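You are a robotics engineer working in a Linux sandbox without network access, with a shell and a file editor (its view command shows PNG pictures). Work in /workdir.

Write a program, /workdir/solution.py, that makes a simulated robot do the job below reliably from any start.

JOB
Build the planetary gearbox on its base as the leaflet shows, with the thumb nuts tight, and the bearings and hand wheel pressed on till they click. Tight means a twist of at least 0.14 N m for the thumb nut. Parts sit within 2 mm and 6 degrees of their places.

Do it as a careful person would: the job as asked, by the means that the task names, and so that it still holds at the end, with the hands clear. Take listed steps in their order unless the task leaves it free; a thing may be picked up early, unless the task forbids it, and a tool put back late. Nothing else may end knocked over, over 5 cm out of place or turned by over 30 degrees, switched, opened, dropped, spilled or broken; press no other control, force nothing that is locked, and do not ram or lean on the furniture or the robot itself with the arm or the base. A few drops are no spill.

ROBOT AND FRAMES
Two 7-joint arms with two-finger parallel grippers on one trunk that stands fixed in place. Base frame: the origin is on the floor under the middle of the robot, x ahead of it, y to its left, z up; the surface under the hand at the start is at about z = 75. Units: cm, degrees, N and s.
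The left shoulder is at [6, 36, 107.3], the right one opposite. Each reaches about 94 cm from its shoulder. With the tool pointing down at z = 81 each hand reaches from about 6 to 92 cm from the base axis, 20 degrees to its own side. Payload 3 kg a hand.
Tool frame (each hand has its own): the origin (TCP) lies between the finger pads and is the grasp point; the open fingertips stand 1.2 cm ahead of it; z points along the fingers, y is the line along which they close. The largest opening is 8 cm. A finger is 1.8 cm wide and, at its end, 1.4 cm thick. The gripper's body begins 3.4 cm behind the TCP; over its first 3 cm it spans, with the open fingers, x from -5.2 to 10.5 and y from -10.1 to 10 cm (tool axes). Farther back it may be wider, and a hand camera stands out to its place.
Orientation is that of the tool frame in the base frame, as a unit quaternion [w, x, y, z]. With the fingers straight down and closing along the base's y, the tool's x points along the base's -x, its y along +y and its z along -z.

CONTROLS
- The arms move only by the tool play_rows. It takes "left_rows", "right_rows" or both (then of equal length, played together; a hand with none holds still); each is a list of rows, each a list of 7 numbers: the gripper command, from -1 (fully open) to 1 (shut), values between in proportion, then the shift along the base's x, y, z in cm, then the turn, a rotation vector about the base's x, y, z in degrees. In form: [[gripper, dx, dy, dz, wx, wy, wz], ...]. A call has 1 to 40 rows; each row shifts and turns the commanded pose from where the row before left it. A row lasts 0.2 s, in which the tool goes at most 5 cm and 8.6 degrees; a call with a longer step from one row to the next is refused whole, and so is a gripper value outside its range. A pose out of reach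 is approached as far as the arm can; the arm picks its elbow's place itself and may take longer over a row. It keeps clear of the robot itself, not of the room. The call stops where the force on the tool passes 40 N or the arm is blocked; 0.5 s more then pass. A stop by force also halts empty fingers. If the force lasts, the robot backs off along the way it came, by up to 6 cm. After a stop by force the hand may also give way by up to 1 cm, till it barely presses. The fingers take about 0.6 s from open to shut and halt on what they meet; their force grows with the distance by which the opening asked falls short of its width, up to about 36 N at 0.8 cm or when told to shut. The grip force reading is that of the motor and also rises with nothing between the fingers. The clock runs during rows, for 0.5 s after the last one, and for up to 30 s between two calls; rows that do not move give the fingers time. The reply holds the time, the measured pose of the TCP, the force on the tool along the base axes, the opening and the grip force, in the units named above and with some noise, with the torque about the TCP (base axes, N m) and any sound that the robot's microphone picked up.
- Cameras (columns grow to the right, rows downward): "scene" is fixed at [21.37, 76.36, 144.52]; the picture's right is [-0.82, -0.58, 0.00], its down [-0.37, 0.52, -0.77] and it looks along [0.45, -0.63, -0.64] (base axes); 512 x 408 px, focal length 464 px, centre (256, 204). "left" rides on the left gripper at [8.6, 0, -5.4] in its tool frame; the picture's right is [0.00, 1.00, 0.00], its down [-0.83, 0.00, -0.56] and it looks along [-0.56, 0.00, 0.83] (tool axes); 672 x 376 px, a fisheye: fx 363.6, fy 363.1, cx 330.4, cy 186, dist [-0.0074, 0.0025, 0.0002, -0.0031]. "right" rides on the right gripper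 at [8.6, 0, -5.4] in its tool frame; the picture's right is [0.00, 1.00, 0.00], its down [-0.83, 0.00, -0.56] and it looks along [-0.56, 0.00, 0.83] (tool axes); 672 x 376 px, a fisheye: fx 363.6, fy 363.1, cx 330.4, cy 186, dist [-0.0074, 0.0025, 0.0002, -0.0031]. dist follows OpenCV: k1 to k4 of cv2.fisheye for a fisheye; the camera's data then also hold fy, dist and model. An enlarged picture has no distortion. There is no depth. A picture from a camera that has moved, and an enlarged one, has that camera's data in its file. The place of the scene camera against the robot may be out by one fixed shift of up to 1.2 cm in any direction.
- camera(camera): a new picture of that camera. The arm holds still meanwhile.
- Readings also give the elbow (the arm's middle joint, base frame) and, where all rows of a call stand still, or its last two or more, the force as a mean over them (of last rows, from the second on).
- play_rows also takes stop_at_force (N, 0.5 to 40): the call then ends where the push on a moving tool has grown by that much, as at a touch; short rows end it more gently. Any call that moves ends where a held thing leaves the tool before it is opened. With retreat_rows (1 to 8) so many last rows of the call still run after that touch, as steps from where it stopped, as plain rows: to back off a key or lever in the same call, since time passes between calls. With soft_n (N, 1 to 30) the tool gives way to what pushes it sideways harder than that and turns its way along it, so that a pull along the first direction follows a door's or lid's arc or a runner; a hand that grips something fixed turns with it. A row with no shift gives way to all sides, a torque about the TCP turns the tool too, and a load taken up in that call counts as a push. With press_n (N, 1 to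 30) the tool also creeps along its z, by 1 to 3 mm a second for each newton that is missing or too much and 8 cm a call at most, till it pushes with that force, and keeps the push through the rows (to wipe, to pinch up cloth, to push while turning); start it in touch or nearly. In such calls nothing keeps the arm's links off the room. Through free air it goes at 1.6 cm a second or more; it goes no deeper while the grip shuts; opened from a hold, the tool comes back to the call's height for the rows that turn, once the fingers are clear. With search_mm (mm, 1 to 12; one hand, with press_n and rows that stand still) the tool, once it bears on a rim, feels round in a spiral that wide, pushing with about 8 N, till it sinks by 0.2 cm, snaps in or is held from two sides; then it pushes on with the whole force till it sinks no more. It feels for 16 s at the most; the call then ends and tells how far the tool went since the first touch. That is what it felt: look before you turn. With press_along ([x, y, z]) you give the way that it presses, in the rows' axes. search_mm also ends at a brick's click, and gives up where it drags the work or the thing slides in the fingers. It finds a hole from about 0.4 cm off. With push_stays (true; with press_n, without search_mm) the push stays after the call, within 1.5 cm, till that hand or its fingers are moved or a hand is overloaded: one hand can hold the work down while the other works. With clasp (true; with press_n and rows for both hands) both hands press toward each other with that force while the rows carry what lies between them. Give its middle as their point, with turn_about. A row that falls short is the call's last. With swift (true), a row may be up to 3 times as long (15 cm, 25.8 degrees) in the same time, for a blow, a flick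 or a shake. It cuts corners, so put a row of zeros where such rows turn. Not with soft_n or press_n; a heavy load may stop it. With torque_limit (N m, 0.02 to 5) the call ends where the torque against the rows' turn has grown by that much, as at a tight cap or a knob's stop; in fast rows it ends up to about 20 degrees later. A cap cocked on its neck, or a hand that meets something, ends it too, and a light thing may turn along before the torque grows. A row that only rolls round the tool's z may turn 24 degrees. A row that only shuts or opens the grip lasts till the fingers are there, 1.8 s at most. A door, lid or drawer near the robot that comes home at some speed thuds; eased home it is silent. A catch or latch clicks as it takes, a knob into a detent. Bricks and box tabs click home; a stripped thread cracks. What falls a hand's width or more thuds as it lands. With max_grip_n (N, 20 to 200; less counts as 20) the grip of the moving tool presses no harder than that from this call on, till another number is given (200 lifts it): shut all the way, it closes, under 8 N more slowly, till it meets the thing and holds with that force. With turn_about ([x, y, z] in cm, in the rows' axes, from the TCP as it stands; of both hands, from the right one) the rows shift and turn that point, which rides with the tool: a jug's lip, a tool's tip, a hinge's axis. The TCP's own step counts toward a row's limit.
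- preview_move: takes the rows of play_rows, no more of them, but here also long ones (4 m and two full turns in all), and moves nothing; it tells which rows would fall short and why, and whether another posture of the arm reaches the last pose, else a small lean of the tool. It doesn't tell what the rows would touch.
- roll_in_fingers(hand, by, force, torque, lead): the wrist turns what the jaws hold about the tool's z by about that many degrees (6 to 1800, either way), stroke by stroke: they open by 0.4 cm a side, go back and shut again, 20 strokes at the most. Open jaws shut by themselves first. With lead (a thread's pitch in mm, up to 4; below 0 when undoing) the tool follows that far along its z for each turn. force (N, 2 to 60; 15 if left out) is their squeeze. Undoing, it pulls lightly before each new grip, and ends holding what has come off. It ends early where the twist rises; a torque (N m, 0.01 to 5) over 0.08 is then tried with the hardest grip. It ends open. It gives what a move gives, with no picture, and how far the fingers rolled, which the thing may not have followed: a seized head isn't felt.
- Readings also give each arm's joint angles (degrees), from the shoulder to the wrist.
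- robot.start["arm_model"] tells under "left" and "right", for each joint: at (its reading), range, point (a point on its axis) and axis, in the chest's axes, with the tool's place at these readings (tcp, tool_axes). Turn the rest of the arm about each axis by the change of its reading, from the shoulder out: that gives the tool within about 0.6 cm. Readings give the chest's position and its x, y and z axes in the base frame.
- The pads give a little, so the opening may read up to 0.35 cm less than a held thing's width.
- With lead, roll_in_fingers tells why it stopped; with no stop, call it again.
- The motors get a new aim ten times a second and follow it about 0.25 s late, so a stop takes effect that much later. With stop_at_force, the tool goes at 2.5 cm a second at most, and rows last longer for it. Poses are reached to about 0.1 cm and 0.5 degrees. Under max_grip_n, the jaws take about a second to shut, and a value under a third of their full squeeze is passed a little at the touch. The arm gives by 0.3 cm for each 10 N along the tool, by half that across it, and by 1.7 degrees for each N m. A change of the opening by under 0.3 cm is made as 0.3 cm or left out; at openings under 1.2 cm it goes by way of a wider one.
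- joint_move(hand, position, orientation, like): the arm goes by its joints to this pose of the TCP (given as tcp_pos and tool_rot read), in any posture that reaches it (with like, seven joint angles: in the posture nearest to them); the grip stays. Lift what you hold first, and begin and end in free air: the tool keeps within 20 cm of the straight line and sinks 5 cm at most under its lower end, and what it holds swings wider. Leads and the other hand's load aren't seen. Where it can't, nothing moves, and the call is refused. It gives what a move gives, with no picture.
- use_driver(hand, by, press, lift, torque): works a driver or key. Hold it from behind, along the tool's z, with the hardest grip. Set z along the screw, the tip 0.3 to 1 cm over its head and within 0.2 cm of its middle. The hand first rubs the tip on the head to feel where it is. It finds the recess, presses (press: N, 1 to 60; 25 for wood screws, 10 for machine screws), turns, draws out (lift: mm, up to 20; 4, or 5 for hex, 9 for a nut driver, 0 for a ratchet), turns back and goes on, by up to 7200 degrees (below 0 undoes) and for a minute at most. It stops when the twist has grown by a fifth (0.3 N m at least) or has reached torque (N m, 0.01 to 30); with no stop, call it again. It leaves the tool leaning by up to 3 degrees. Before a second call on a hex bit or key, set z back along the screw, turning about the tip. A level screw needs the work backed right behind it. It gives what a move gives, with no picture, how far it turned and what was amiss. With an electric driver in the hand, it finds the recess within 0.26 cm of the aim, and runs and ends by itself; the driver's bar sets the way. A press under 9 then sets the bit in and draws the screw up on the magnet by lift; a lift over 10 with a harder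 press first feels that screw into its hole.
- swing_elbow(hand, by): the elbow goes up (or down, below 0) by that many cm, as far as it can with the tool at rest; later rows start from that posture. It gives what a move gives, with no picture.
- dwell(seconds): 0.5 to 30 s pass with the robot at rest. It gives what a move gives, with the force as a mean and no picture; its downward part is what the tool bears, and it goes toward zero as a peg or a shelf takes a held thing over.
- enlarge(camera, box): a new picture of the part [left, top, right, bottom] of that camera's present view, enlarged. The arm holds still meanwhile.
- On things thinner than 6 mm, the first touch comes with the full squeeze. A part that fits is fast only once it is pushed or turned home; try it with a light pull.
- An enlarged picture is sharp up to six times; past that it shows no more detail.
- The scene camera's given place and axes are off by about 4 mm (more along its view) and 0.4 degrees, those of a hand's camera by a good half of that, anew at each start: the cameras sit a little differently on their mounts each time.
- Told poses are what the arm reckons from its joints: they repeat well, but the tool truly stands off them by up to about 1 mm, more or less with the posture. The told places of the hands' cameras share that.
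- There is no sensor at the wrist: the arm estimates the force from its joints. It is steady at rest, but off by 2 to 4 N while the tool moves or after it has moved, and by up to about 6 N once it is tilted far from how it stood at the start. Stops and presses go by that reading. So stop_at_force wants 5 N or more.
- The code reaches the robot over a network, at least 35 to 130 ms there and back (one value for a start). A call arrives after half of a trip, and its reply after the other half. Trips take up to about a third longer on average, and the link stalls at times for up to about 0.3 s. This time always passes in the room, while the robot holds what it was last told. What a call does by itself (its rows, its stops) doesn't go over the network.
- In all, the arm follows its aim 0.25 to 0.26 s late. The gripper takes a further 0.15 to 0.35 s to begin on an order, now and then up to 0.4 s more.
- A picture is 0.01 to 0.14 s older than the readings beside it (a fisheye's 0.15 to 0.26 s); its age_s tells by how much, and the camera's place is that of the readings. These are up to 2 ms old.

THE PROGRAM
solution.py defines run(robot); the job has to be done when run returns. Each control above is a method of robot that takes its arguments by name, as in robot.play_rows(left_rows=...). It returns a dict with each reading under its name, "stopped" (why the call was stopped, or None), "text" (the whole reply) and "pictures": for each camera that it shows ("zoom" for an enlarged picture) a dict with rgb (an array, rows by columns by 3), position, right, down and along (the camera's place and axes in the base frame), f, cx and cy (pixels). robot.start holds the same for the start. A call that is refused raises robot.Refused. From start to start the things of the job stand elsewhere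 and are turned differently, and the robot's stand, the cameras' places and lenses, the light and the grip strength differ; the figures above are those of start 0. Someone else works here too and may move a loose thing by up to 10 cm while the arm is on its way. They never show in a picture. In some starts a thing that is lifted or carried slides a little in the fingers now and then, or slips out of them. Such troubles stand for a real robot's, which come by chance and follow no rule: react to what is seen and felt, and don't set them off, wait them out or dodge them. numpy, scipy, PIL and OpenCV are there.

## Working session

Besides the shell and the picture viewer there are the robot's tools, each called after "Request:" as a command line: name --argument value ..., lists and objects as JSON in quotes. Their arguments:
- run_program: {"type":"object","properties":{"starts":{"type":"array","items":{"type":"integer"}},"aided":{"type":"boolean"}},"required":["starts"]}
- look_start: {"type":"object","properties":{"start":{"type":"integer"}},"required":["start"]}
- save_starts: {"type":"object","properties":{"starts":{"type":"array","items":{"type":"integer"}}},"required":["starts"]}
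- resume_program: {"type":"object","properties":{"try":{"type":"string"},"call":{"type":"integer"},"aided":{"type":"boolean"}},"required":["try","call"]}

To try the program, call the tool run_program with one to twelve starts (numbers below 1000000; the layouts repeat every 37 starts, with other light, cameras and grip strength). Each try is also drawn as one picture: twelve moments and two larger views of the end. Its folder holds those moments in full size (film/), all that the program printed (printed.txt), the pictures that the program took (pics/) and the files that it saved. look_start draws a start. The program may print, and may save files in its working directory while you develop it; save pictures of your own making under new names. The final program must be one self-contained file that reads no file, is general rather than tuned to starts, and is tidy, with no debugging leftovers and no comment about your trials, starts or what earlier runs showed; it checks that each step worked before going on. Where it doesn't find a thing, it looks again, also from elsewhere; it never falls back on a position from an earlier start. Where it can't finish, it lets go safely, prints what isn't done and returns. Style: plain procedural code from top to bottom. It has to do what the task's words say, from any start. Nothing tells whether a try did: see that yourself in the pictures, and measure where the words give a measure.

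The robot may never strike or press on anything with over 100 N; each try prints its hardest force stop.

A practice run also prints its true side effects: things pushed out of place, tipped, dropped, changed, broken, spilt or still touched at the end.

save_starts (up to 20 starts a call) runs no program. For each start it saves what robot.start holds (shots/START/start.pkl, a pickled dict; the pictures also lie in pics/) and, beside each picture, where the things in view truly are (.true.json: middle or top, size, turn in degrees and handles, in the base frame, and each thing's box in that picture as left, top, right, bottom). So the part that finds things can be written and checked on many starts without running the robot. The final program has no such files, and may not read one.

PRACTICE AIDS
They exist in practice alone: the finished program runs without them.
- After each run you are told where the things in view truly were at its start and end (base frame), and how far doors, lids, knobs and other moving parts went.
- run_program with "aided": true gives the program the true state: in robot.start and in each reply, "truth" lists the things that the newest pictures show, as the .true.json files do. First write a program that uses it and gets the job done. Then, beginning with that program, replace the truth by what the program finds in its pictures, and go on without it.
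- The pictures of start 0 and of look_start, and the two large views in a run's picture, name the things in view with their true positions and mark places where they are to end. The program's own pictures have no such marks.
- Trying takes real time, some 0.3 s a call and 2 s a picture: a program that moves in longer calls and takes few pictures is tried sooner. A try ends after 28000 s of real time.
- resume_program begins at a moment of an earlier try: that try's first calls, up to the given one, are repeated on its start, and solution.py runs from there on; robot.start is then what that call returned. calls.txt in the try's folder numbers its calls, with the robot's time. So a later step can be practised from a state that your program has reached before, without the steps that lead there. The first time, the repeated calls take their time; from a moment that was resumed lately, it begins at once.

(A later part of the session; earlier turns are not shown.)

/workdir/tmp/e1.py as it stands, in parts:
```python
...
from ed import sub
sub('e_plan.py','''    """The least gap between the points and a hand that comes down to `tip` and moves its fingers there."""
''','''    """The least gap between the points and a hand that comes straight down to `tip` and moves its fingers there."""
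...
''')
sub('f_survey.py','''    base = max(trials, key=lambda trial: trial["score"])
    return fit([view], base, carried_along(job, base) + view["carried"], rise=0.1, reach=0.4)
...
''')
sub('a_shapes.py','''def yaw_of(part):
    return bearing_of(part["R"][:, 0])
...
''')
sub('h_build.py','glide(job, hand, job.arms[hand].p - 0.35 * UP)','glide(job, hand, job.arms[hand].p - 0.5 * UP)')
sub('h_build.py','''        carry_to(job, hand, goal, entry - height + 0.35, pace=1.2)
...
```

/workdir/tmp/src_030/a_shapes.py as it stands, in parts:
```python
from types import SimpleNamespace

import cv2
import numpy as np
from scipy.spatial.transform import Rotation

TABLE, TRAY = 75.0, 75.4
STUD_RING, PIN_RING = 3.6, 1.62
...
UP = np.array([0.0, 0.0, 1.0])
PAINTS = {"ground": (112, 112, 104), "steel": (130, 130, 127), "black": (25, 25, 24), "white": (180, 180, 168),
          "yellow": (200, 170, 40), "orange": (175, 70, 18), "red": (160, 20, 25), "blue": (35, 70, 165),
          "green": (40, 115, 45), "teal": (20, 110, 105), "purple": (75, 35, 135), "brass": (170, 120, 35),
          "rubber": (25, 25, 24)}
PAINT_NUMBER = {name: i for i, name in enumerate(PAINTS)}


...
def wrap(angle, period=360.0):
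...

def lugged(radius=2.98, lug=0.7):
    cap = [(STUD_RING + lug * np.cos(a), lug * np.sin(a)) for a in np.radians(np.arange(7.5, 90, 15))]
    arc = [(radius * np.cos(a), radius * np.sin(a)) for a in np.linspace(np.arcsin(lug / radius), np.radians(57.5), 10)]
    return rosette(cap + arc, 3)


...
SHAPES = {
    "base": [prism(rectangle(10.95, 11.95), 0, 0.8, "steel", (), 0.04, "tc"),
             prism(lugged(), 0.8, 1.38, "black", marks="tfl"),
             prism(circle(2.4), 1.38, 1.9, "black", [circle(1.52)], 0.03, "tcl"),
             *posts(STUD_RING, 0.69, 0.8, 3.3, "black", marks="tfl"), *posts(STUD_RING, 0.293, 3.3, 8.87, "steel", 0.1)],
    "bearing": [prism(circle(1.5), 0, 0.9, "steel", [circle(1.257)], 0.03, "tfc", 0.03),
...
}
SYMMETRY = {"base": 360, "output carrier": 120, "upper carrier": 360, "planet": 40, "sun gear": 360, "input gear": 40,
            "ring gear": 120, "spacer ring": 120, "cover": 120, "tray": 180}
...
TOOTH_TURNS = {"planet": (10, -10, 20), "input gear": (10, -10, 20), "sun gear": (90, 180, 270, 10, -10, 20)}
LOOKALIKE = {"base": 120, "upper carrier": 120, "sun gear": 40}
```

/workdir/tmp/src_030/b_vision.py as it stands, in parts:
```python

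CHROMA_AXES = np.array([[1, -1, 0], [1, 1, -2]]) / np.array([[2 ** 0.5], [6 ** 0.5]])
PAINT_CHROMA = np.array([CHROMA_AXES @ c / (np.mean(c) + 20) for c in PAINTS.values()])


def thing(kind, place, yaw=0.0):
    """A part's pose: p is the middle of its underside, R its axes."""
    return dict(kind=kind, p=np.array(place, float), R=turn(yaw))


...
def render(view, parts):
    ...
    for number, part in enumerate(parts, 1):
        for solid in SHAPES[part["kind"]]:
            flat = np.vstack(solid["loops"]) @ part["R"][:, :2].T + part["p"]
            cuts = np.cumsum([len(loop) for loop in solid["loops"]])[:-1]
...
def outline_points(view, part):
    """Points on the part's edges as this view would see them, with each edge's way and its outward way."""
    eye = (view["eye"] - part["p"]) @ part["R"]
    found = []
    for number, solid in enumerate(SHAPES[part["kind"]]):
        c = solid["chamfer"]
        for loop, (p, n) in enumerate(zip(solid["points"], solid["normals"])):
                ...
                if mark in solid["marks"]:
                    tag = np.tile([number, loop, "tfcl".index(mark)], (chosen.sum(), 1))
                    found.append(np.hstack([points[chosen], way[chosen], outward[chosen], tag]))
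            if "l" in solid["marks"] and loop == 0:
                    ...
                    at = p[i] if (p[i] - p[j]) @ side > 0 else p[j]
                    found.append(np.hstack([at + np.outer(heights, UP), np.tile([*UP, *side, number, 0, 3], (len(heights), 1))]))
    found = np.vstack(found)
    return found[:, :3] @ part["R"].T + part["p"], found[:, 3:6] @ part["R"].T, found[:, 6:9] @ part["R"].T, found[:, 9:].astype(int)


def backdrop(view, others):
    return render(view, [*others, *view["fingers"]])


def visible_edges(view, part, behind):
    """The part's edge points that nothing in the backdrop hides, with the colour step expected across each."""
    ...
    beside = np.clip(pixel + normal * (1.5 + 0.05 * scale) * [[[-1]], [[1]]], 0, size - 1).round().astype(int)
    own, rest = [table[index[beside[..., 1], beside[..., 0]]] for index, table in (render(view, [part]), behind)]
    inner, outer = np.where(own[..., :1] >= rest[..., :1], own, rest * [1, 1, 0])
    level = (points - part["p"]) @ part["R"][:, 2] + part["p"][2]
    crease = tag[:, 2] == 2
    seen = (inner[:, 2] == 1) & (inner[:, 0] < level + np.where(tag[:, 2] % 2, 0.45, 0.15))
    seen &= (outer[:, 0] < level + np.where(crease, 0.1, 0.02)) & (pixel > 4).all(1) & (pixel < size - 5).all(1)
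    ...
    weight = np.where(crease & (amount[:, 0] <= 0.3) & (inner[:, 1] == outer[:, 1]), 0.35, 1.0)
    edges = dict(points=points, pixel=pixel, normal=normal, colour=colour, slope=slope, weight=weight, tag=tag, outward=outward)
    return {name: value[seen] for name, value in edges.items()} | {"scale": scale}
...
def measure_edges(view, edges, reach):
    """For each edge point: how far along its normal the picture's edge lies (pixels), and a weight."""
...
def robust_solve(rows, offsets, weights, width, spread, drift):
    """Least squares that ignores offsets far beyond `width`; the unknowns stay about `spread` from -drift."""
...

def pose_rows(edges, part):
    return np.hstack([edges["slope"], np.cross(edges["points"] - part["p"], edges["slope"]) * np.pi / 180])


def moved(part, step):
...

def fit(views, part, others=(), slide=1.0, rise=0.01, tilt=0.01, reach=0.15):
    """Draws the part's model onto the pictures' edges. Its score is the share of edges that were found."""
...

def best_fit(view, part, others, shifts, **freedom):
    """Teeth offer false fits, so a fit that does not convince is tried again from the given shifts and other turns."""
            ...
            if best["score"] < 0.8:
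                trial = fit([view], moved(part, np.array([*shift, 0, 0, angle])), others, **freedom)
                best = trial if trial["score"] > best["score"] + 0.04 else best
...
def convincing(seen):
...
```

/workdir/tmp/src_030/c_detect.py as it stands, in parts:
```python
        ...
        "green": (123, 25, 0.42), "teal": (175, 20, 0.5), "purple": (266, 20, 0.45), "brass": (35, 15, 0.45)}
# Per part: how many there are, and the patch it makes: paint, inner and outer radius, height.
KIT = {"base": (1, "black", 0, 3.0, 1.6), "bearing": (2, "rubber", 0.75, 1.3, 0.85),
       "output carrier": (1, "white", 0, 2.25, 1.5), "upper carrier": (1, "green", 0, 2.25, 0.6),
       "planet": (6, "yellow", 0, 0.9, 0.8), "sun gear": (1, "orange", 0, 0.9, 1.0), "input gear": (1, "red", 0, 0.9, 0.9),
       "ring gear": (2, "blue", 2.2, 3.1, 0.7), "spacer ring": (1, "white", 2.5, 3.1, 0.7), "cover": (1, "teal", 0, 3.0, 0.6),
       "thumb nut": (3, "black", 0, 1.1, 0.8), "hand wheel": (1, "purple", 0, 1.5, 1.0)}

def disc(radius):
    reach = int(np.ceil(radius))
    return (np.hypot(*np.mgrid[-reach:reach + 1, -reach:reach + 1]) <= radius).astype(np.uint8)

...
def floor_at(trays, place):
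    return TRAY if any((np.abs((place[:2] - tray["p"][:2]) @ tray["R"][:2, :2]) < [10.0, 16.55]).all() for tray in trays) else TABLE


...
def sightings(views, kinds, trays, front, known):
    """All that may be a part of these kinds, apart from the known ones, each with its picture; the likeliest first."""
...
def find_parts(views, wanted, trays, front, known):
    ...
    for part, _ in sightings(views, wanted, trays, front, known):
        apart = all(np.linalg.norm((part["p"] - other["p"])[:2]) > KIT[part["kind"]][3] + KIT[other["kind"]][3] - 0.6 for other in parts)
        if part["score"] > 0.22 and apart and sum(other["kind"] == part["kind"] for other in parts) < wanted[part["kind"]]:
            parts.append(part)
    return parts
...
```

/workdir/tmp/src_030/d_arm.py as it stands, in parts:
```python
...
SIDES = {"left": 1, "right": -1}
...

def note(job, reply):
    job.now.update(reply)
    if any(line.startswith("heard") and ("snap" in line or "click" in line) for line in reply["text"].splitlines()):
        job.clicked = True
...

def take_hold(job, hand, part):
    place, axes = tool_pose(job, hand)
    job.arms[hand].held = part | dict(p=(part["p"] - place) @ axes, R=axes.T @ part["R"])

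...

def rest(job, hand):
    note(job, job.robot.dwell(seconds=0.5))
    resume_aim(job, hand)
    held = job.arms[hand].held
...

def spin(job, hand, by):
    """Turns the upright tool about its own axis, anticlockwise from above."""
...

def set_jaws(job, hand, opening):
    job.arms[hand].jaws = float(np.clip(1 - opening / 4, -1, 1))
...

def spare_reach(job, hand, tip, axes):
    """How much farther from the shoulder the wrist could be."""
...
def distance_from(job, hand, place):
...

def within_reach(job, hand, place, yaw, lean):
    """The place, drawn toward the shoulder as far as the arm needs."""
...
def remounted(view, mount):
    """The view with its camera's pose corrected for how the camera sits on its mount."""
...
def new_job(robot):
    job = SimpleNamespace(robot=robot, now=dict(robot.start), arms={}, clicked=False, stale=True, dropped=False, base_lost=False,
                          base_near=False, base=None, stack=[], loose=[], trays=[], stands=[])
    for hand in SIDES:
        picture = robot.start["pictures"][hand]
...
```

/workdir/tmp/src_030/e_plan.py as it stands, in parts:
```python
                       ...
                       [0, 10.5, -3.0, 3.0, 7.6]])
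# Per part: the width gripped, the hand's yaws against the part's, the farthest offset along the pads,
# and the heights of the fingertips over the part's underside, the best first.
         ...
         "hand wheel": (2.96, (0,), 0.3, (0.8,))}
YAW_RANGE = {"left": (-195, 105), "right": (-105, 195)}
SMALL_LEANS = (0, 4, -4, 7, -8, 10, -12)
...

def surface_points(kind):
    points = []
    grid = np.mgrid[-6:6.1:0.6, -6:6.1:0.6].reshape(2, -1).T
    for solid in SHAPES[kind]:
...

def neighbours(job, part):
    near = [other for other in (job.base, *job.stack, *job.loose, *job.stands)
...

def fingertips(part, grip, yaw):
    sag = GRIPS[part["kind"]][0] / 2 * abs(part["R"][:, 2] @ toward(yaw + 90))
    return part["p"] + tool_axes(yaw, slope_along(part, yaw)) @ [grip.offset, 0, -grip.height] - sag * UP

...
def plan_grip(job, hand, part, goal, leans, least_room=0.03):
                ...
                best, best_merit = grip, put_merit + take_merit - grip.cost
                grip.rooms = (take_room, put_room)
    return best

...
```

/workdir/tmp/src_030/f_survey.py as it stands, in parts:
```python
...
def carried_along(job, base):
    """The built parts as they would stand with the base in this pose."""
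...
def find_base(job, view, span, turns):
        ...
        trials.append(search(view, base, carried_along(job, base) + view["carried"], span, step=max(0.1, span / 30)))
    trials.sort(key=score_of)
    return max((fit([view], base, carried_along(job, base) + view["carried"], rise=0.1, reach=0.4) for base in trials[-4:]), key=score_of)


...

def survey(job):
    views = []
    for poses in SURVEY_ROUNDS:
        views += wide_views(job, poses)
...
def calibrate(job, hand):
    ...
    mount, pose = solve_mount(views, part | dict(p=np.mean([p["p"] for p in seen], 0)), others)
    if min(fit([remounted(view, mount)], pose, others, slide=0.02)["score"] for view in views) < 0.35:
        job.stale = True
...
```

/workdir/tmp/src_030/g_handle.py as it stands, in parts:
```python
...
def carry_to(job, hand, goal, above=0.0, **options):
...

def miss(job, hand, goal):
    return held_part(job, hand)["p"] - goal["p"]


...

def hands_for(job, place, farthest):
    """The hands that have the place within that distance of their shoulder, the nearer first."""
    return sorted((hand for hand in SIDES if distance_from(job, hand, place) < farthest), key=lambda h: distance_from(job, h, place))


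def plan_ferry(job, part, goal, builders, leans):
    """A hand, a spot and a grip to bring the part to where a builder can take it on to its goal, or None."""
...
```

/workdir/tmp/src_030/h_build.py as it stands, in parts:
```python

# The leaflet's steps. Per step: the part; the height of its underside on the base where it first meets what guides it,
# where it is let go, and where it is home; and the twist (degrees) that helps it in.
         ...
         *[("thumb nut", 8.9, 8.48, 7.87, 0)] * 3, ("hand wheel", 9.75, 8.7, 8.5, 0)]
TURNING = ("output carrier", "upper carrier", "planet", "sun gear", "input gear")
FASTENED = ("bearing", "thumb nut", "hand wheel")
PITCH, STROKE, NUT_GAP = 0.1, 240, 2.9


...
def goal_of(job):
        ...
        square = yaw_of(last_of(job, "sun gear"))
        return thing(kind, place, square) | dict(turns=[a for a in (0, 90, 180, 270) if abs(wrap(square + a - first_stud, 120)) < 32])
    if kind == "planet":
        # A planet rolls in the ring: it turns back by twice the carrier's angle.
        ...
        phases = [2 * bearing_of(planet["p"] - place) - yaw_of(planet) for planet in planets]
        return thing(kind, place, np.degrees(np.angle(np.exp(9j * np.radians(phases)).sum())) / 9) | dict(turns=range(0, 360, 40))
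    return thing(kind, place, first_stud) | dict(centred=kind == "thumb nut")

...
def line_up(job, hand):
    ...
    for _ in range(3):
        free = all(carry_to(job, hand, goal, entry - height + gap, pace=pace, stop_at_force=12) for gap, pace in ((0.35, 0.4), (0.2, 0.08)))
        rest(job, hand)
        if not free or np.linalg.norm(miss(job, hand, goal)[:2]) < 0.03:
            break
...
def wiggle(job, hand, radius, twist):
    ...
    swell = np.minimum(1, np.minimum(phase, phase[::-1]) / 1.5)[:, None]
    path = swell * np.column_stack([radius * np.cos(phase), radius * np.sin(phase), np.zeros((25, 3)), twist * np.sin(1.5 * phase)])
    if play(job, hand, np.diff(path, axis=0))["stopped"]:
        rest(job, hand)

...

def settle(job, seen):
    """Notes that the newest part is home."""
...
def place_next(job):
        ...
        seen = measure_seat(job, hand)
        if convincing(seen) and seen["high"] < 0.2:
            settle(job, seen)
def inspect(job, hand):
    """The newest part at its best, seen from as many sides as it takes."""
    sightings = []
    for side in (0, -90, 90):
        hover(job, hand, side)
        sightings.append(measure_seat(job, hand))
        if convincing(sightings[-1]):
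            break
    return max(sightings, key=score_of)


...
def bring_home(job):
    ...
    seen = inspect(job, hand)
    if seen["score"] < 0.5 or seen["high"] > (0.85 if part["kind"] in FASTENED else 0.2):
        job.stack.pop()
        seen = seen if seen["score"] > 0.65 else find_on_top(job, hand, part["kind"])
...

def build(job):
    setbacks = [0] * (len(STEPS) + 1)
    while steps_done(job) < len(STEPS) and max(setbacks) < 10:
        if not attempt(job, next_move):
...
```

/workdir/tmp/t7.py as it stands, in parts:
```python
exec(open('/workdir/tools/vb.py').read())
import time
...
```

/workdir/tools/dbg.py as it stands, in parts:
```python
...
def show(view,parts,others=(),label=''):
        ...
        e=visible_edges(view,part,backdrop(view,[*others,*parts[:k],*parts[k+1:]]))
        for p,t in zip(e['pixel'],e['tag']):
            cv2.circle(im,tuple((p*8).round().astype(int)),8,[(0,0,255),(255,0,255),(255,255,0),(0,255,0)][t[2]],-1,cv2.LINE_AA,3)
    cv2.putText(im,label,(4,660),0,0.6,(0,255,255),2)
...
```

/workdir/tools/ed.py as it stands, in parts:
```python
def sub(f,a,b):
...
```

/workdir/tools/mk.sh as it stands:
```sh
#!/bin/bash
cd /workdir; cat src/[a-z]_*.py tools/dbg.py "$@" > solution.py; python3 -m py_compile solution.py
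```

```bash
cd /workdir && python3 - <<'EOF'
import re
exec(open('tools/ed.py').read())
def rd(f): return open('src/'+f).read()
def wr(f,s): open('src/'+f,'w').write(s)
def cut(f,start,end):
    s=rd(f); i=s.index(start); j=s.index(end,i); wr(f,s[:i]+s[j:]); return s[i:j]
def head(t): return '\n\n# '+('---- '+t+' ').ljust(110,'-')+'\n\n'

# ---- a
sub('a_shapes.py','from types import SimpleNamespace\n','''"""Builds the planetary gearbox on its base, step by step as the leaflet shows.

The hand cameras find the parts by their paint and measure them by drawing a model of each onto the picture's
edges. Every part is measured where it lies, again in the fingers, and once more at its place. Bearings and the
hand wheel are pressed till they click, and the thumb nuts are turned till they bear the twist of a tight one.
Lengths are in cm and angles in degrees, in the robot's base frame unless it says otherwise.
"""
from types import SimpleNamespace
''')
sub('a_shapes.py','from scipy.spatial.transform import Rotation\n\n','from scipy.spatial.transform import Rotation\n'+head('The parts'))
chroma=cut('a_shapes.py','\n\nCHROMA_AXES =','\n\ndef thing')
sub('a_shapes.py','PAINT_NUMBER = {name: i for i, name in enumerate(PAINTS)}\n','PAINT_NUMBER = {name: i for i, name in enumerate(PAINTS)}\n'+chroma.lstrip('\n'))
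kit=cut('c_detect.py','# Per part: how many there are','\n\ndef disc')
grips=cut('e_plan.py','# Per part: the width gripped','YAW_RANGE =')
steps=cut('h_build.py',"# The leaflet's steps.",'TURNING =')
surf=cut('e_plan.py','def surface_points','def neighbours')
sub('a_shapes.py','''SYMMETRY = {"base": 360''','''# The turn after which a part is the same again; round parts have none.
SYMMETRY = {"base": 360''')
sub('a_shapes.py','''LOOKALIKE = {"base": 120, "upper carrier": 120, "sun gear": 40}
''','''# The turn after which a part looks much the same, though it is not.
LOOKALIKE = {"base": 120, "upper carrier": 120, "sun gear": 40}
'''+kit+grips+steps)
wr('a_shapes.py',rd('a_shapes.py')+'\n\n'+surf.rstrip('\n')+'\n')
sub('a_shapes.py','def surface_points(kind):\n','def surface_points(kind):\n    """Points spread over the top and sides of a part, in its own frame."""\n')
sub('a_shapes.py','def lugged(radius=2.98, lug=0.7):\n','def lugged(radius=2.98, lug=0.7):\n    """The outline of the housing: a disc with a lug for each stud."""\n')

# ---- b
wr('b_vision.py',head('Measuring a part in a picture')+rd('b_vision.py').lstrip('\n'))
sub('b_vision.py','''    own, rest = [table''','''    own, other = [table''')
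sub('b_vision.py','np.where(own[..., :1] >= rest[..., :1], own, rest * [1, 1, 0])','np.where(own[..., :1] >= other[..., :1], own, other * [1, 1, 0])')
sub('b_vision.py','weight=weight, tag=tag, outward=outward)','weight=weight)')
s=rd('b_vision.py'); i=s.index('def fit(views'); j=s.index('def best_fit')
wr('b_vision.py',s[:i]+'''def fit(view, part, others=(), slide=1.0, rise=0.01, tilt=0.01, reach=0.15):
    """Draws the part's model onto the picture's edges. Its score is the share of edges that were found."""
    drift, behind = np.zeros(6), backdrop(view, others)
    spread = [slide, slide, rise, tilt, tilt, 20 if part["kind"] in SYMMETRY else 0.01]
    for span in (reach, reach * 0.7, 0.08, 0.06, 0.05):
        edges = visible_edges(view, part, behind)
        if len(edges["pixel"]) < 15:
            return part | dict(score=0.0)
        offsets, weights = measure_edges(view, edges, span)
        pixel = 1 / edges["scale"]
        rows, offsets = pose_rows(edges, part) * pixel, offsets * pixel
        step = robust_solve(rows, offsets, weights, max(span / 3, 0.8 * pixel), spread, drift)
        part, drift = moved(part, step), drift + step
    near = np.abs(offsets - rows @ step) < max(0.03, 1.2 * pixel)
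    return part | dict(score=float((np.minimum(2 * weights, edges["weight"]) * near).sum() / edges["weight"].sum()))


'''+s[j:])
for f in ('b_vision.py','f_survey.py','h_build.py'):
    wr(f,rd(f).replace('fit([view],','fit(view,').replace('fit([remounted(view, mount)],','fit(remounted(view, mount),'))
sub('b_vision.py','def backdrop(view, others):\n','def backdrop(view, others):\n    """A rendering of all that may hide a part or lie behind it."""\n')
sub('b_vision.py','def pose_rows(edges, part):\n','def pose_rows(edges, part):\n    """How far each edge point moves in the picture as the part shifts and turns."""\n')
sub('b_vision.py','''                    found.append(np.hstack([at + np.outer(heights, UP), np.tile([*UP, *side, number, 0, 3], (len(heights), 1))]))
    found = np.vstack(found)
    return found[:, :3] @ part["R"].T + part["p"], found[:, 3:6] @ part["R"].T, found[:, 6:9] @ part["R"].T, found[:, 9:].astype(int)
''','''                    found.append(np.hstack([at + np.outer(heights, UP), np.tile([*UP, *side, 3], (len(heights), 1))]))
    points, way, outward, mark = np.hsplit(np.vstack(found), [3, 6, 9])
    return points @ part["R"].T + part["p"], way @ part["R"].T, outward @ part["R"].T, mark[:, 0].astype(int)
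''')
sub('b_vision.py','''    for number, solid in enumerate(SHAPES[part["kind"]]):
        c = solid''','''    for solid in SHAPES[part["kind"]]:
        c = solid''')
sub('b_vision.py','''                    tag = np.tile([number, loop, "tfcl".index(mark)], (chosen.sum(), 1))
''','''                    tag = np.full((chosen.sum(), 1), "tfcl".index(mark))
''')
sub('b_vision.py',"with each edge's way and its outward way.","with each edge's way, outward way and mark.")
sub('b_vision.py','crease = tag[:, 2] == 2','crease = tag == 2')
sub('b_vision.py','np.where(tag[:, 2] % 2,','np.where(tag % 2,')

# ---- c
wr('c_detect.py',head('Finding things in wide pictures')+rd('c_detect.py').lstrip('\n'))
sub('c_detect.py','''    return TRAY if any((np.abs((place[:2] - tray["p"][:2]) @ tray["R"][:2, :2]) < [10.0, 16.55]).all() for tray in trays) else TABLE
''','''    on_tray = any((np.abs((place[:2] - tray["p"][:2]) @ tray["R"][:2, :2]) < [10.0, 16.55]).all() for tray in trays)
    return TRAY if on_tray else TABLE
''')
sub('c_detect.py','''        apart = all(np.linalg.norm((part["p"] - other["p"])[:2]) > KIT[part["kind"]][3] + KIT[other["kind"]][3] - 0.6 for other in parts)
''','''        apart = all(np.linalg.norm((part["p"] - other["p"])[:2]) > KIT[part["kind"]][3] + KIT[other["kind"]][3] - 0.6
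                    for other in parts)
''')

# ---- d
wr('d_arm.py',head('Moving the arms')+rd('d_arm.py').lstrip('\n'))
jaws=cut('d_arm.py','def set_jaws','def spare_reach')
sub('d_arm.py','def spin(job',jaws+'def spin(job')
sub('d_arm.py','def note(job, reply):\n','def note(job, reply):\n    """Keeps the newest readings, and whether something has clicked home."""\n')
sub('d_arm.py','def rest(job, hand):\n','def rest(job, hand):\n    """Lets the arm settle, and checks that what it holds is still between the fingers."""\n')
sub('d_arm.py','def take_hold(job, hand, part):\n','def take_hold(job, hand, part):\n    """Notes the part\'s pose in the tool\'s frame."""\n')
sub('d_arm.py','''    job = SimpleNamespace(robot=robot, now=dict(robot.start), arms={}, clicked=False, stale=True, dropped=False, base_lost=False,
                          base_near=False, base=None, stack=[], loose=[], trays=[], stands=[])
''','''    """All that is known: `stack` has the parts on the base, `loose` those that lie about; `stale` asks for a new survey."""
    job = SimpleNamespace(robot=robot, now=dict(robot.start), arms={}, clicked=False, dropped=False, stale=True,
                          base=None, base_lost=False, base_near=False, stack=[], loose=[], trays=[], stands=[],
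                          front=None, bare=None, clutter=None)
''')

# ---- e
wr('e_plan.py',head('Planning a grip')+rd('e_plan.py').lstrip('\n'))
sub('e_plan.py','                grip.rooms = (take_room, put_room)\n','')
sub('e_plan.py','def fingertips(part, grip, yaw):\n','def fingertips(part, grip, yaw):\n    """Where the middle between the fingertips is in this grip."""\n')

# ---- f
wr('f_survey.py',head('Surveying the table and calibrating the cameras')+rd('f_survey.py').lstrip('\n'))
sub('f_survey.py','''    trials.sort(key=score_of)
    return max((fit(view, base, carried_along(job, base) + view["carried"], rise=0.1, reach=0.4) for base in trials[-4:]), key=score_of)
''','''    likeliest = sorted(trials, key=score_of)[-4:]
    return max((fit(view, base, carried_along(job, base) + view["carried"], rise=0.1, reach=0.4) for base in likeliest),
               key=score_of)
''')
sub('f_survey.py','def survey(job):\n','def survey(job):\n    """Looks over the table, and again from other places if something is missing."""\n')

# ---- g
wr('g_handle.py',head('Taking, carrying and setting down')+rd('g_handle.py').lstrip('\n'))
hf=cut('g_handle.py','def hands_for','def plan_ferry')
sub('d_arm.py','def within_reach(',hf.replace('''    return sorted((hand for hand in SIDES if distance_from(job, hand, place) < farthest), key=lambda h: distance_from(job, h, place))
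''','''    distances = {hand: distance_from(job, hand, place) for hand in SIDES}
    return sorted((hand for hand in SIDES if distances[hand] < farthest), key=distances.get)
''')+'def within_reach(')
sub('g_handle.py','def miss(job, hand, goal):\n','def miss(job, hand, goal):\n    """How far the held part is from its goal."""\n')

# ---- h
wr('h_build.py',head('Building')+rd('h_build.py').lstrip('\n'))
sub('h_build.py','''        return thing(kind, place, square) | dict(turns=[a for a in (0, 90, 180, 270) if abs(wrap(square + a - first_stud, 120)) < 32])
''','''        turns = [angle for angle in (0, 90, 180, 270) if abs(wrap(square + angle - first_stud, 120)) < 32]
        return thing(kind, place, square) | dict(turns=turns)
''')
sub('h_build.py','''        return thing(kind, place, np.degrees(np.angle(np.exp(9j * np.radians(phases)).sum())) / 9) | dict(turns=range(0, 360, 40))
''','''        phase = np.degrees(np.angle(np.exp(9j * np.radians(phases)).sum())) / 9
        return thing(kind, place, phase) | dict(turns=range(0, 360, 40))
''')
sub('h_build.py','''        free = all(carry_to(job, hand, goal, entry - height + gap, pace=pace, stop_at_force=12) for gap, pace in ((0.35, 0.4), (0.2, 0.08)))
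''','''        free = all(carry_to(job, hand, goal, entry - height + gap, pace=pace, stop_at_force=12)
                   for gap, pace in ((0.35, 0.4), (0.2, 0.08)))
''')
sub('h_build.py','''    path = swell * np.column_stack([radius * np.cos(phase), radius * np.sin(phase), np.zeros((25, 3)), twist * np.sin(1.5 * phase)])
''','''    path = swell * np.column_stack([radius * np.cos(phase), radius * np.sin(phase), np.zeros((25, 3)),
                                    twist * np.sin(1.5 * phase)])
''')
sub('h_build.py','''def settle(job, seen):''','''def unmistakable(seen):
    """A carrier's disc looks the same with its pins elsewhere, so more of a carrier has to agree."""
    return convincing(seen) and (seen["score"] > 0.63 or "carrier" not in seen["kind"])


def settle(job, seen):''')
sub('h_build.py','if convincing(seen) and seen["high"] < 0.2:','if unmistakable(seen) and seen["high"] < 0.2:')
sub('h_build.py','''    sightings = []
    for side in (0, -90, 90):
        hover(job, hand, side)
        sightings.append(measure_seat(job, hand))
        if convincing(sightings[-1]):
            break
    return max(sightings, key=score_of)
''','''    looks = []
    for side in (0, -90, 90):
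        hover(job, hand, side)
        looks.append(measure_seat(job, hand))
        if unmistakable(looks[-1]):
            break
    return max(looks, key=score_of)
''')
sub('h_build.py','''    if seen["score"] < 0.5 or seen["high"] > (0.85 if part["kind"] in FASTENED else 0.2):
''','''    shows = unmistakable(seen) if "carrier" in part["kind"] else seen["score"] > 0.5
    if not shows or seen["high"] > (0.85 if part["kind"] in FASTENED else 0.2):
''')
sub('h_build.py','PITCH, STROKE, NUT_GAP = 0.1, 240, 2.9\n',"# The studs' thread, the turn of one stroke on a nut, and the opening between strokes.\nPITCH, STROKE, NUT_GAP = 0.1, 240, 2.9\n")
sub('h_build.py','''def build(job):
''','''def build(job):
    """Works through the steps; after a setback it goes on from how things then stand."""
''')
for f in ('tools/dbg.py','tools/vb.py'):
    s=open(f).read().replace("for p,t in zip(e['pixel'],e['tag']):","for p,t in zip(e['pixel'],e['weight']):").replace("[(0,0,255),(255,0,255),(255,255,0),(0,255,0)][t[2]]","(0,0,255) if t>0.5 else (255,255,0)")
    open(f,'w').write(s)
EOF
cat src/[a-z]_*.py > tmp/final.py; python3 -m py_compile tmp/final.py && sed -n 1,185p tmp/final.py; awk 'length>130 {print FILENAME": "FNR": "length}' src/*.py; grep -n -B3 -A3 "^# ----" tmp/final.py | head -80
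```

```text
"""Builds the planetary gearbox on its base, step by step as the leaflet shows.

The hand cameras find the parts by their paint and measure them by drawing a model of each onto the picture's
edges. Every part is measured where it lies, again in the fingers, and once more at its place. Bearings and the
hand wheel are pressed till they click, and the thumb nuts are turned till they bear the twist of a tight one.
Lengths are in cm and angles in degrees, in the robot's base frame unless it says otherwise.
"""
from types import SimpleNamespace

import cv2
import numpy as np
from scipy.spatial.transform import Rotation


# ---- The parts -----------------------------------------------------------------------------------------------

TABLE, TRAY = 75.0, 75.4
STUD_RING, PIN_RING = 3.6, 1.62
THIRDS = (0.0, 120.0, 240.0)
UP = np.array([0.0, 0.0, 1.0])
PAINTS = {"ground": (112, 112, 104), "steel": (130, 130, 127), "black": (25, 25, 24), "white": (180, 180, 168),
          "yellow": (200, 170, 40), "orange": (175, 70, 18), "red": (160, 20, 25), "blue": (35, 70, 165),
          "green": (40, 115, 45), "teal": (20, 110, 105), "purple": (75, 35, 135), "brass": (170, 120, 35),
          "rubber": (25, 25, 24)}
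PAINT_NUMBER = {name: i for i, name in enumerate(PAINTS)}


def turn(angle, axis="z"):
    return Rotation.from_euler(axis, angle, degrees=True).as_matrix()


def toward(angle, length=1.0):
    return length * np.array([np.cos(np.radians(angle)), np.sin(np.radians(angle)), 0.0])


def bearing_of(vector):
    return float(np.degrees(np.arctan2(vector[1], vector[0])))


def wrap(angle, period=360.0):
    return (angle + period / 2) % period - period / 2


def circle(radius, centre=(0, 0), corners=48):
    a = np.arange(corners) * 2 * np.pi / corners
    return np.stack([centre[0] + radius * np.cos(a), centre[1] + radius * np.sin(a)], 1)


def rectangle(x, y, centre=(0, 0)):
    return np.array([[x, -y], [x, y], [-x, y], [-x, -y]]) / 2 + centre


def rosette(half, count):
    """An outline of `count` like sectors; `half` gives the upper half of the one on the x axis."""
    half = np.array(half, float)
    sector = np.vstack([half[::-1] * [1, -1], half])
    return np.vstack([sector @ turn(360 * i / count)[:2, :2].T for i in range(count)])


def prism(outline, foot, top, paint, holes=(), chamfer=0.0, marks="tfcl", relief=0.0):
    """An upright solid. marks: which edges to trust (top, foot, crease, limb)."""
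    loops = [outline] + [hole[::-1] for hole in holes]
    points, normals = [], []
    for loop in loops:
        side = np.roll(loop, -1, 0) - loop
        length = np.linalg.norm(side, axis=1)
        ends = np.cumsum(length)
        count = max(20, int(ends[-1] / (0.05 + ends[-1] / 400)))
        along = (np.arange(count) + 0.5) * ends[-1] / count
        k = np.searchsorted(ends, along)
        unit = side[k] / length[k, None]
        points.append(loop[k] + unit * (along - ends[k] + length[k])[:, None])
        normals.append(unit[:, ::-1] * [1, -1])
    return dict(loops=loops, points=points, normals=normals, foot=foot, top=top, paint=PAINT_NUMBER[paint],
                chamfer=chamfer, marks=marks, relief=relief)


def lugged(radius=2.98, lug=0.7):
    cap = [(STUD_RING + lug * np.cos(a), lug * np.sin(a)) for a in np.radians(np.arange(7.5, 90, 15))]
    arc = [(radius * np.cos(a), radius * np.sin(a)) for a in np.linspace(np.arcsin(lug / radius), np.radians(57.5), 10)]
    return rosette(cap + arc, 3)


def posts(ring, radius, foot, top, paint, chamfer=0.0, marks="tl"):
    return [prism(circle(radius, toward(a, ring), 24), foot, top, paint, (), chamfer, marks) for a in THIRDS]


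GEAR = rosette([(0.95, 0.058), (0.869, 0.098), (0.788, 0.131), (0.707, 0.138), (0.607, 0.13), (0.592, 0.18)], 9)
RING_TEETH = rosette([(2.625, 0.07), (2.495, 0.118), (2.36, 0.17), (2.3, 0.19)], 27)
LUG_HOLES = [circle(0.325, toward(a, STUD_RING), 24) for a in THIRDS]
SHAPES = {
    "base": [prism(rectangle(10.95, 11.95), 0, 0.8, "steel", (), 0.04, "tc"),
             prism(lugged(), 0.8, 1.38, "black", marks="tfl"),
             prism(circle(2.4), 1.38, 1.9, "black", [circle(1.52)], 0.03, "tcl"),
             *posts(STUD_RING, 0.69, 0.8, 3.3, "black", marks="tfl"), *posts(STUD_RING, 0.293, 3.3, 8.87, "steel", 0.1)],
    "bearing": [prism(circle(1.5), 0, 0.9, "steel", [circle(1.257)], 0.03, "tfc", 0.03),
                prism(circle(0.782), 0, 0.9, "steel", [circle(0.495)], 0.03, "tc"),
                prism(circle(1.257), 0, 0.85, "rubber", [circle(0.782)], marks="")],
    "output carrier": [prism(circle(0.48), 0, 0.9, "white", marks=""),
                       prism(circle(2.25, corners=64), 0.9, 1.89, "white", (), 0.06),
                       *posts(PIN_RING, 0.25, 1.89, 2.98, "steel", 0.08)],
    "upper carrier": [prism(circle(2.25, corners=64), 0, 1.02, "green", [rectangle(0.94, 0.94)], 0.1, relief=0.04),
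                      *posts(PIN_RING, 0.25, 1.02, 2.08, "steel", 0.08)],
    "planet": [prism(GEAR, 0, 1.21, "yellow", [circle(0.262, corners=24)], 0.11, relief=0.04)],
    "sun gear": [prism(GEAR, 0, 1.27, "orange", (), 0.1, relief=0.04),
                 prism(rectangle(0.89, 0.89), 1.27, 2.28, "orange", (), 0.11)],
    "input gear": [prism(GEAR, 0, 1.2, "red", (), 0.1, relief=0.04),
                   prism(circle(0.48), 1.2, 4.1, "red", (), 0.1, "tl")],
    "ring gear": [prism(lugged(), 0, 1.2, "blue", [RING_TEETH] + LUG_HOLES, 0.1, relief=0.04)],
    "spacer ring": [prism(lugged(), 0, 1.12, "white", [circle(2.626, corners=64)] + LUG_HOLES, 0.07, relief=0.04)],
    "cover": [prism(lugged(), 0, 1.02, "teal", [circle(1.51)] + LUG_HOLES, 0.1, relief=0.04),
              prism(circle(1.51), 0, 0.46, "teal", [circle(0.64)], marks="t")],
    "thumb nut": [prism(circle(1.067), 0, 1.4, "black", [circle(0.473)], 0.03, "tfl"),
                  prism(circle(0.473), 0, 1.4, "brass", [circle(0.33)], marks="tc")],
    "hand wheel": [prism(circle(1.48), 0, 1.77, "purple", (), 0.03)],
    "tray": [prism(rectangle(20.4, 33.5), 0, 1.0, "steel", [rectangle(19.6, 32.7)], marks="t")],
    "stand": [prism(circle(0.7), 0, 0.9, "steel")],
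    "finger": [prism(rectangle(1.9, 1.5, (0, 0.71)), -0.03, 1.9, "black", marks=""),
               prism(rectangle(2.1, 2.2, (0, 1.35)), 1.9, 3.0, "black", marks=""),
               prism(rectangle(2.3, 2.2, (0, 2.1)), 3.0, 4.6, "white", marks="")],
}
SYMMETRY = {"base": 360, "output carrier": 120, "upper carrier": 360, "planet": 40, "sun gear": 360, "input gear": 40,
            "ring gear": 120, "spacer ring": 120, "cover": 120, "tray": 180}
# For the gears: the turns from which a fit is tried again.
TOOTH_TURNS = {"planet": (10, -10, 20), "input gear": (10, -10, 20), "sun gear": (90, 180, 270, 10, -10, 20)}
LOOKALIKE = {"base": 120, "upper carrier": 120, "sun gear": 40}


CHROMA_AXES = np.array([[1, -1, 0], [1, 1, -2]]) / np.array([[2 ** 0.5], [6 ** 0.5]])
PAINT_CHROMA = np.array([CHROMA_AXES @ c / (np.mean(c) + 20) for c in PAINTS.values()])


def thing(kind, place, yaw=0.0):
    """A part's pose: p is the middle of its underside, R its axes."""
    return dict(kind=kind, p=np.array(place, float), R=turn(yaw))


def yaw_of(part):
    return bearing_of(part["R"][:, 0])


def slope_along(part, yaw):
    """How steeply the part's underside rises in that direction, in degrees."""
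    return float(-np.degrees(np.arcsin(part["R"][:, 2] @ toward(yaw))))


def askew(part):
    return part["R"][2, 2] < np.cos(np.radians(3))


def score_of(part):
    return part["score"]


def project(view, points):
    q = (points - view["eye"]) @ view["axes"].T
    return q[..., :2] / np.maximum(q[..., 2:], 0.5) * view["f"] + view["centre"]


def gradients(view, blur):
    """Gradients of brightness and two colour channels, each relative to the local brightness."""
    if blur not in view["gradients"]:
        rgb = view["rgb"].astype(np.float32)
        level = cv2.GaussianBlur(rgb.mean(2), (0, 0), 4 + blur) + 20
        channels = cv2.GaussianBlur(rgb @ np.vstack([[1 / 3] * 3, CHROMA_AXES]).T.astype(np.float32), (0, 0), blur)
        gain = 2.5 * (blur + 0.7) / 8 / level[..., None]
        view["gradients"][blur] = [cv2.Sobel(channels, cv2.CV_32F, 1 - i, i) * gain for i in (0, 1)]
    return view["gradients"][blur]


def render(view, parts):
    """Per pixel: the height of the nearest surface, its paint, and the number of its part (0: none)."""
    slices = []
    for number, part in enumerate(parts, 1):
        for solid in SHAPES[part["kind"]]:
            flat = np.vstack(solid["loops"]) @ part["R"][:, :2].T + part["p"]
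            cuts = np.cumsum([len(loop) for loop in solid["loops"]])[:-1]
            heights = np.linspace(solid["foot"], solid["top"], int((solid["top"] - solid["foot"]) / 0.07) + 2)
            pixels = project(view, flat + heights[:, None, None] * part["R"][:, 2])
            pixels = np.clip(pixels * 8, -1e5, 1e5).round().astype(np.int32)
            for z, loops in zip(heights, pixels):
                slices.append((part["p"][2] + z, solid["paint"], number, np.split(loops, cuts)))
    slices.sort(key=lambda s: s[0])
    index = np.zeros(view["rgb"].shape[:2], np.int32)
    for i, s in enumerate(slices, 1):
src/b_vision.py: 91: 133
src/c_detect.py: 100: 132
src/c_detect.py: 145: 137
src/f_survey.py: 48: 138
src/g_handle.py: 161: 133
src/h_build.py: 41: 134
src/h_build.py: 162: 140
src/h_build.py: 173: 132
12-from scipy.spatial.transform import Rotation
13-
14-
15:# ---- The parts -----------------------------------------------------------------------------------------------
16-
17-TABLE, TRAY = 75.0, 75.4
18-STUD_RING, PIN_RING = 3.6, 1.62Traceback (most recent call last):
  File "<stdin>", line 20, in <module>
  File "<stdin>", line 6, in cut
ValueError: substring not found
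```

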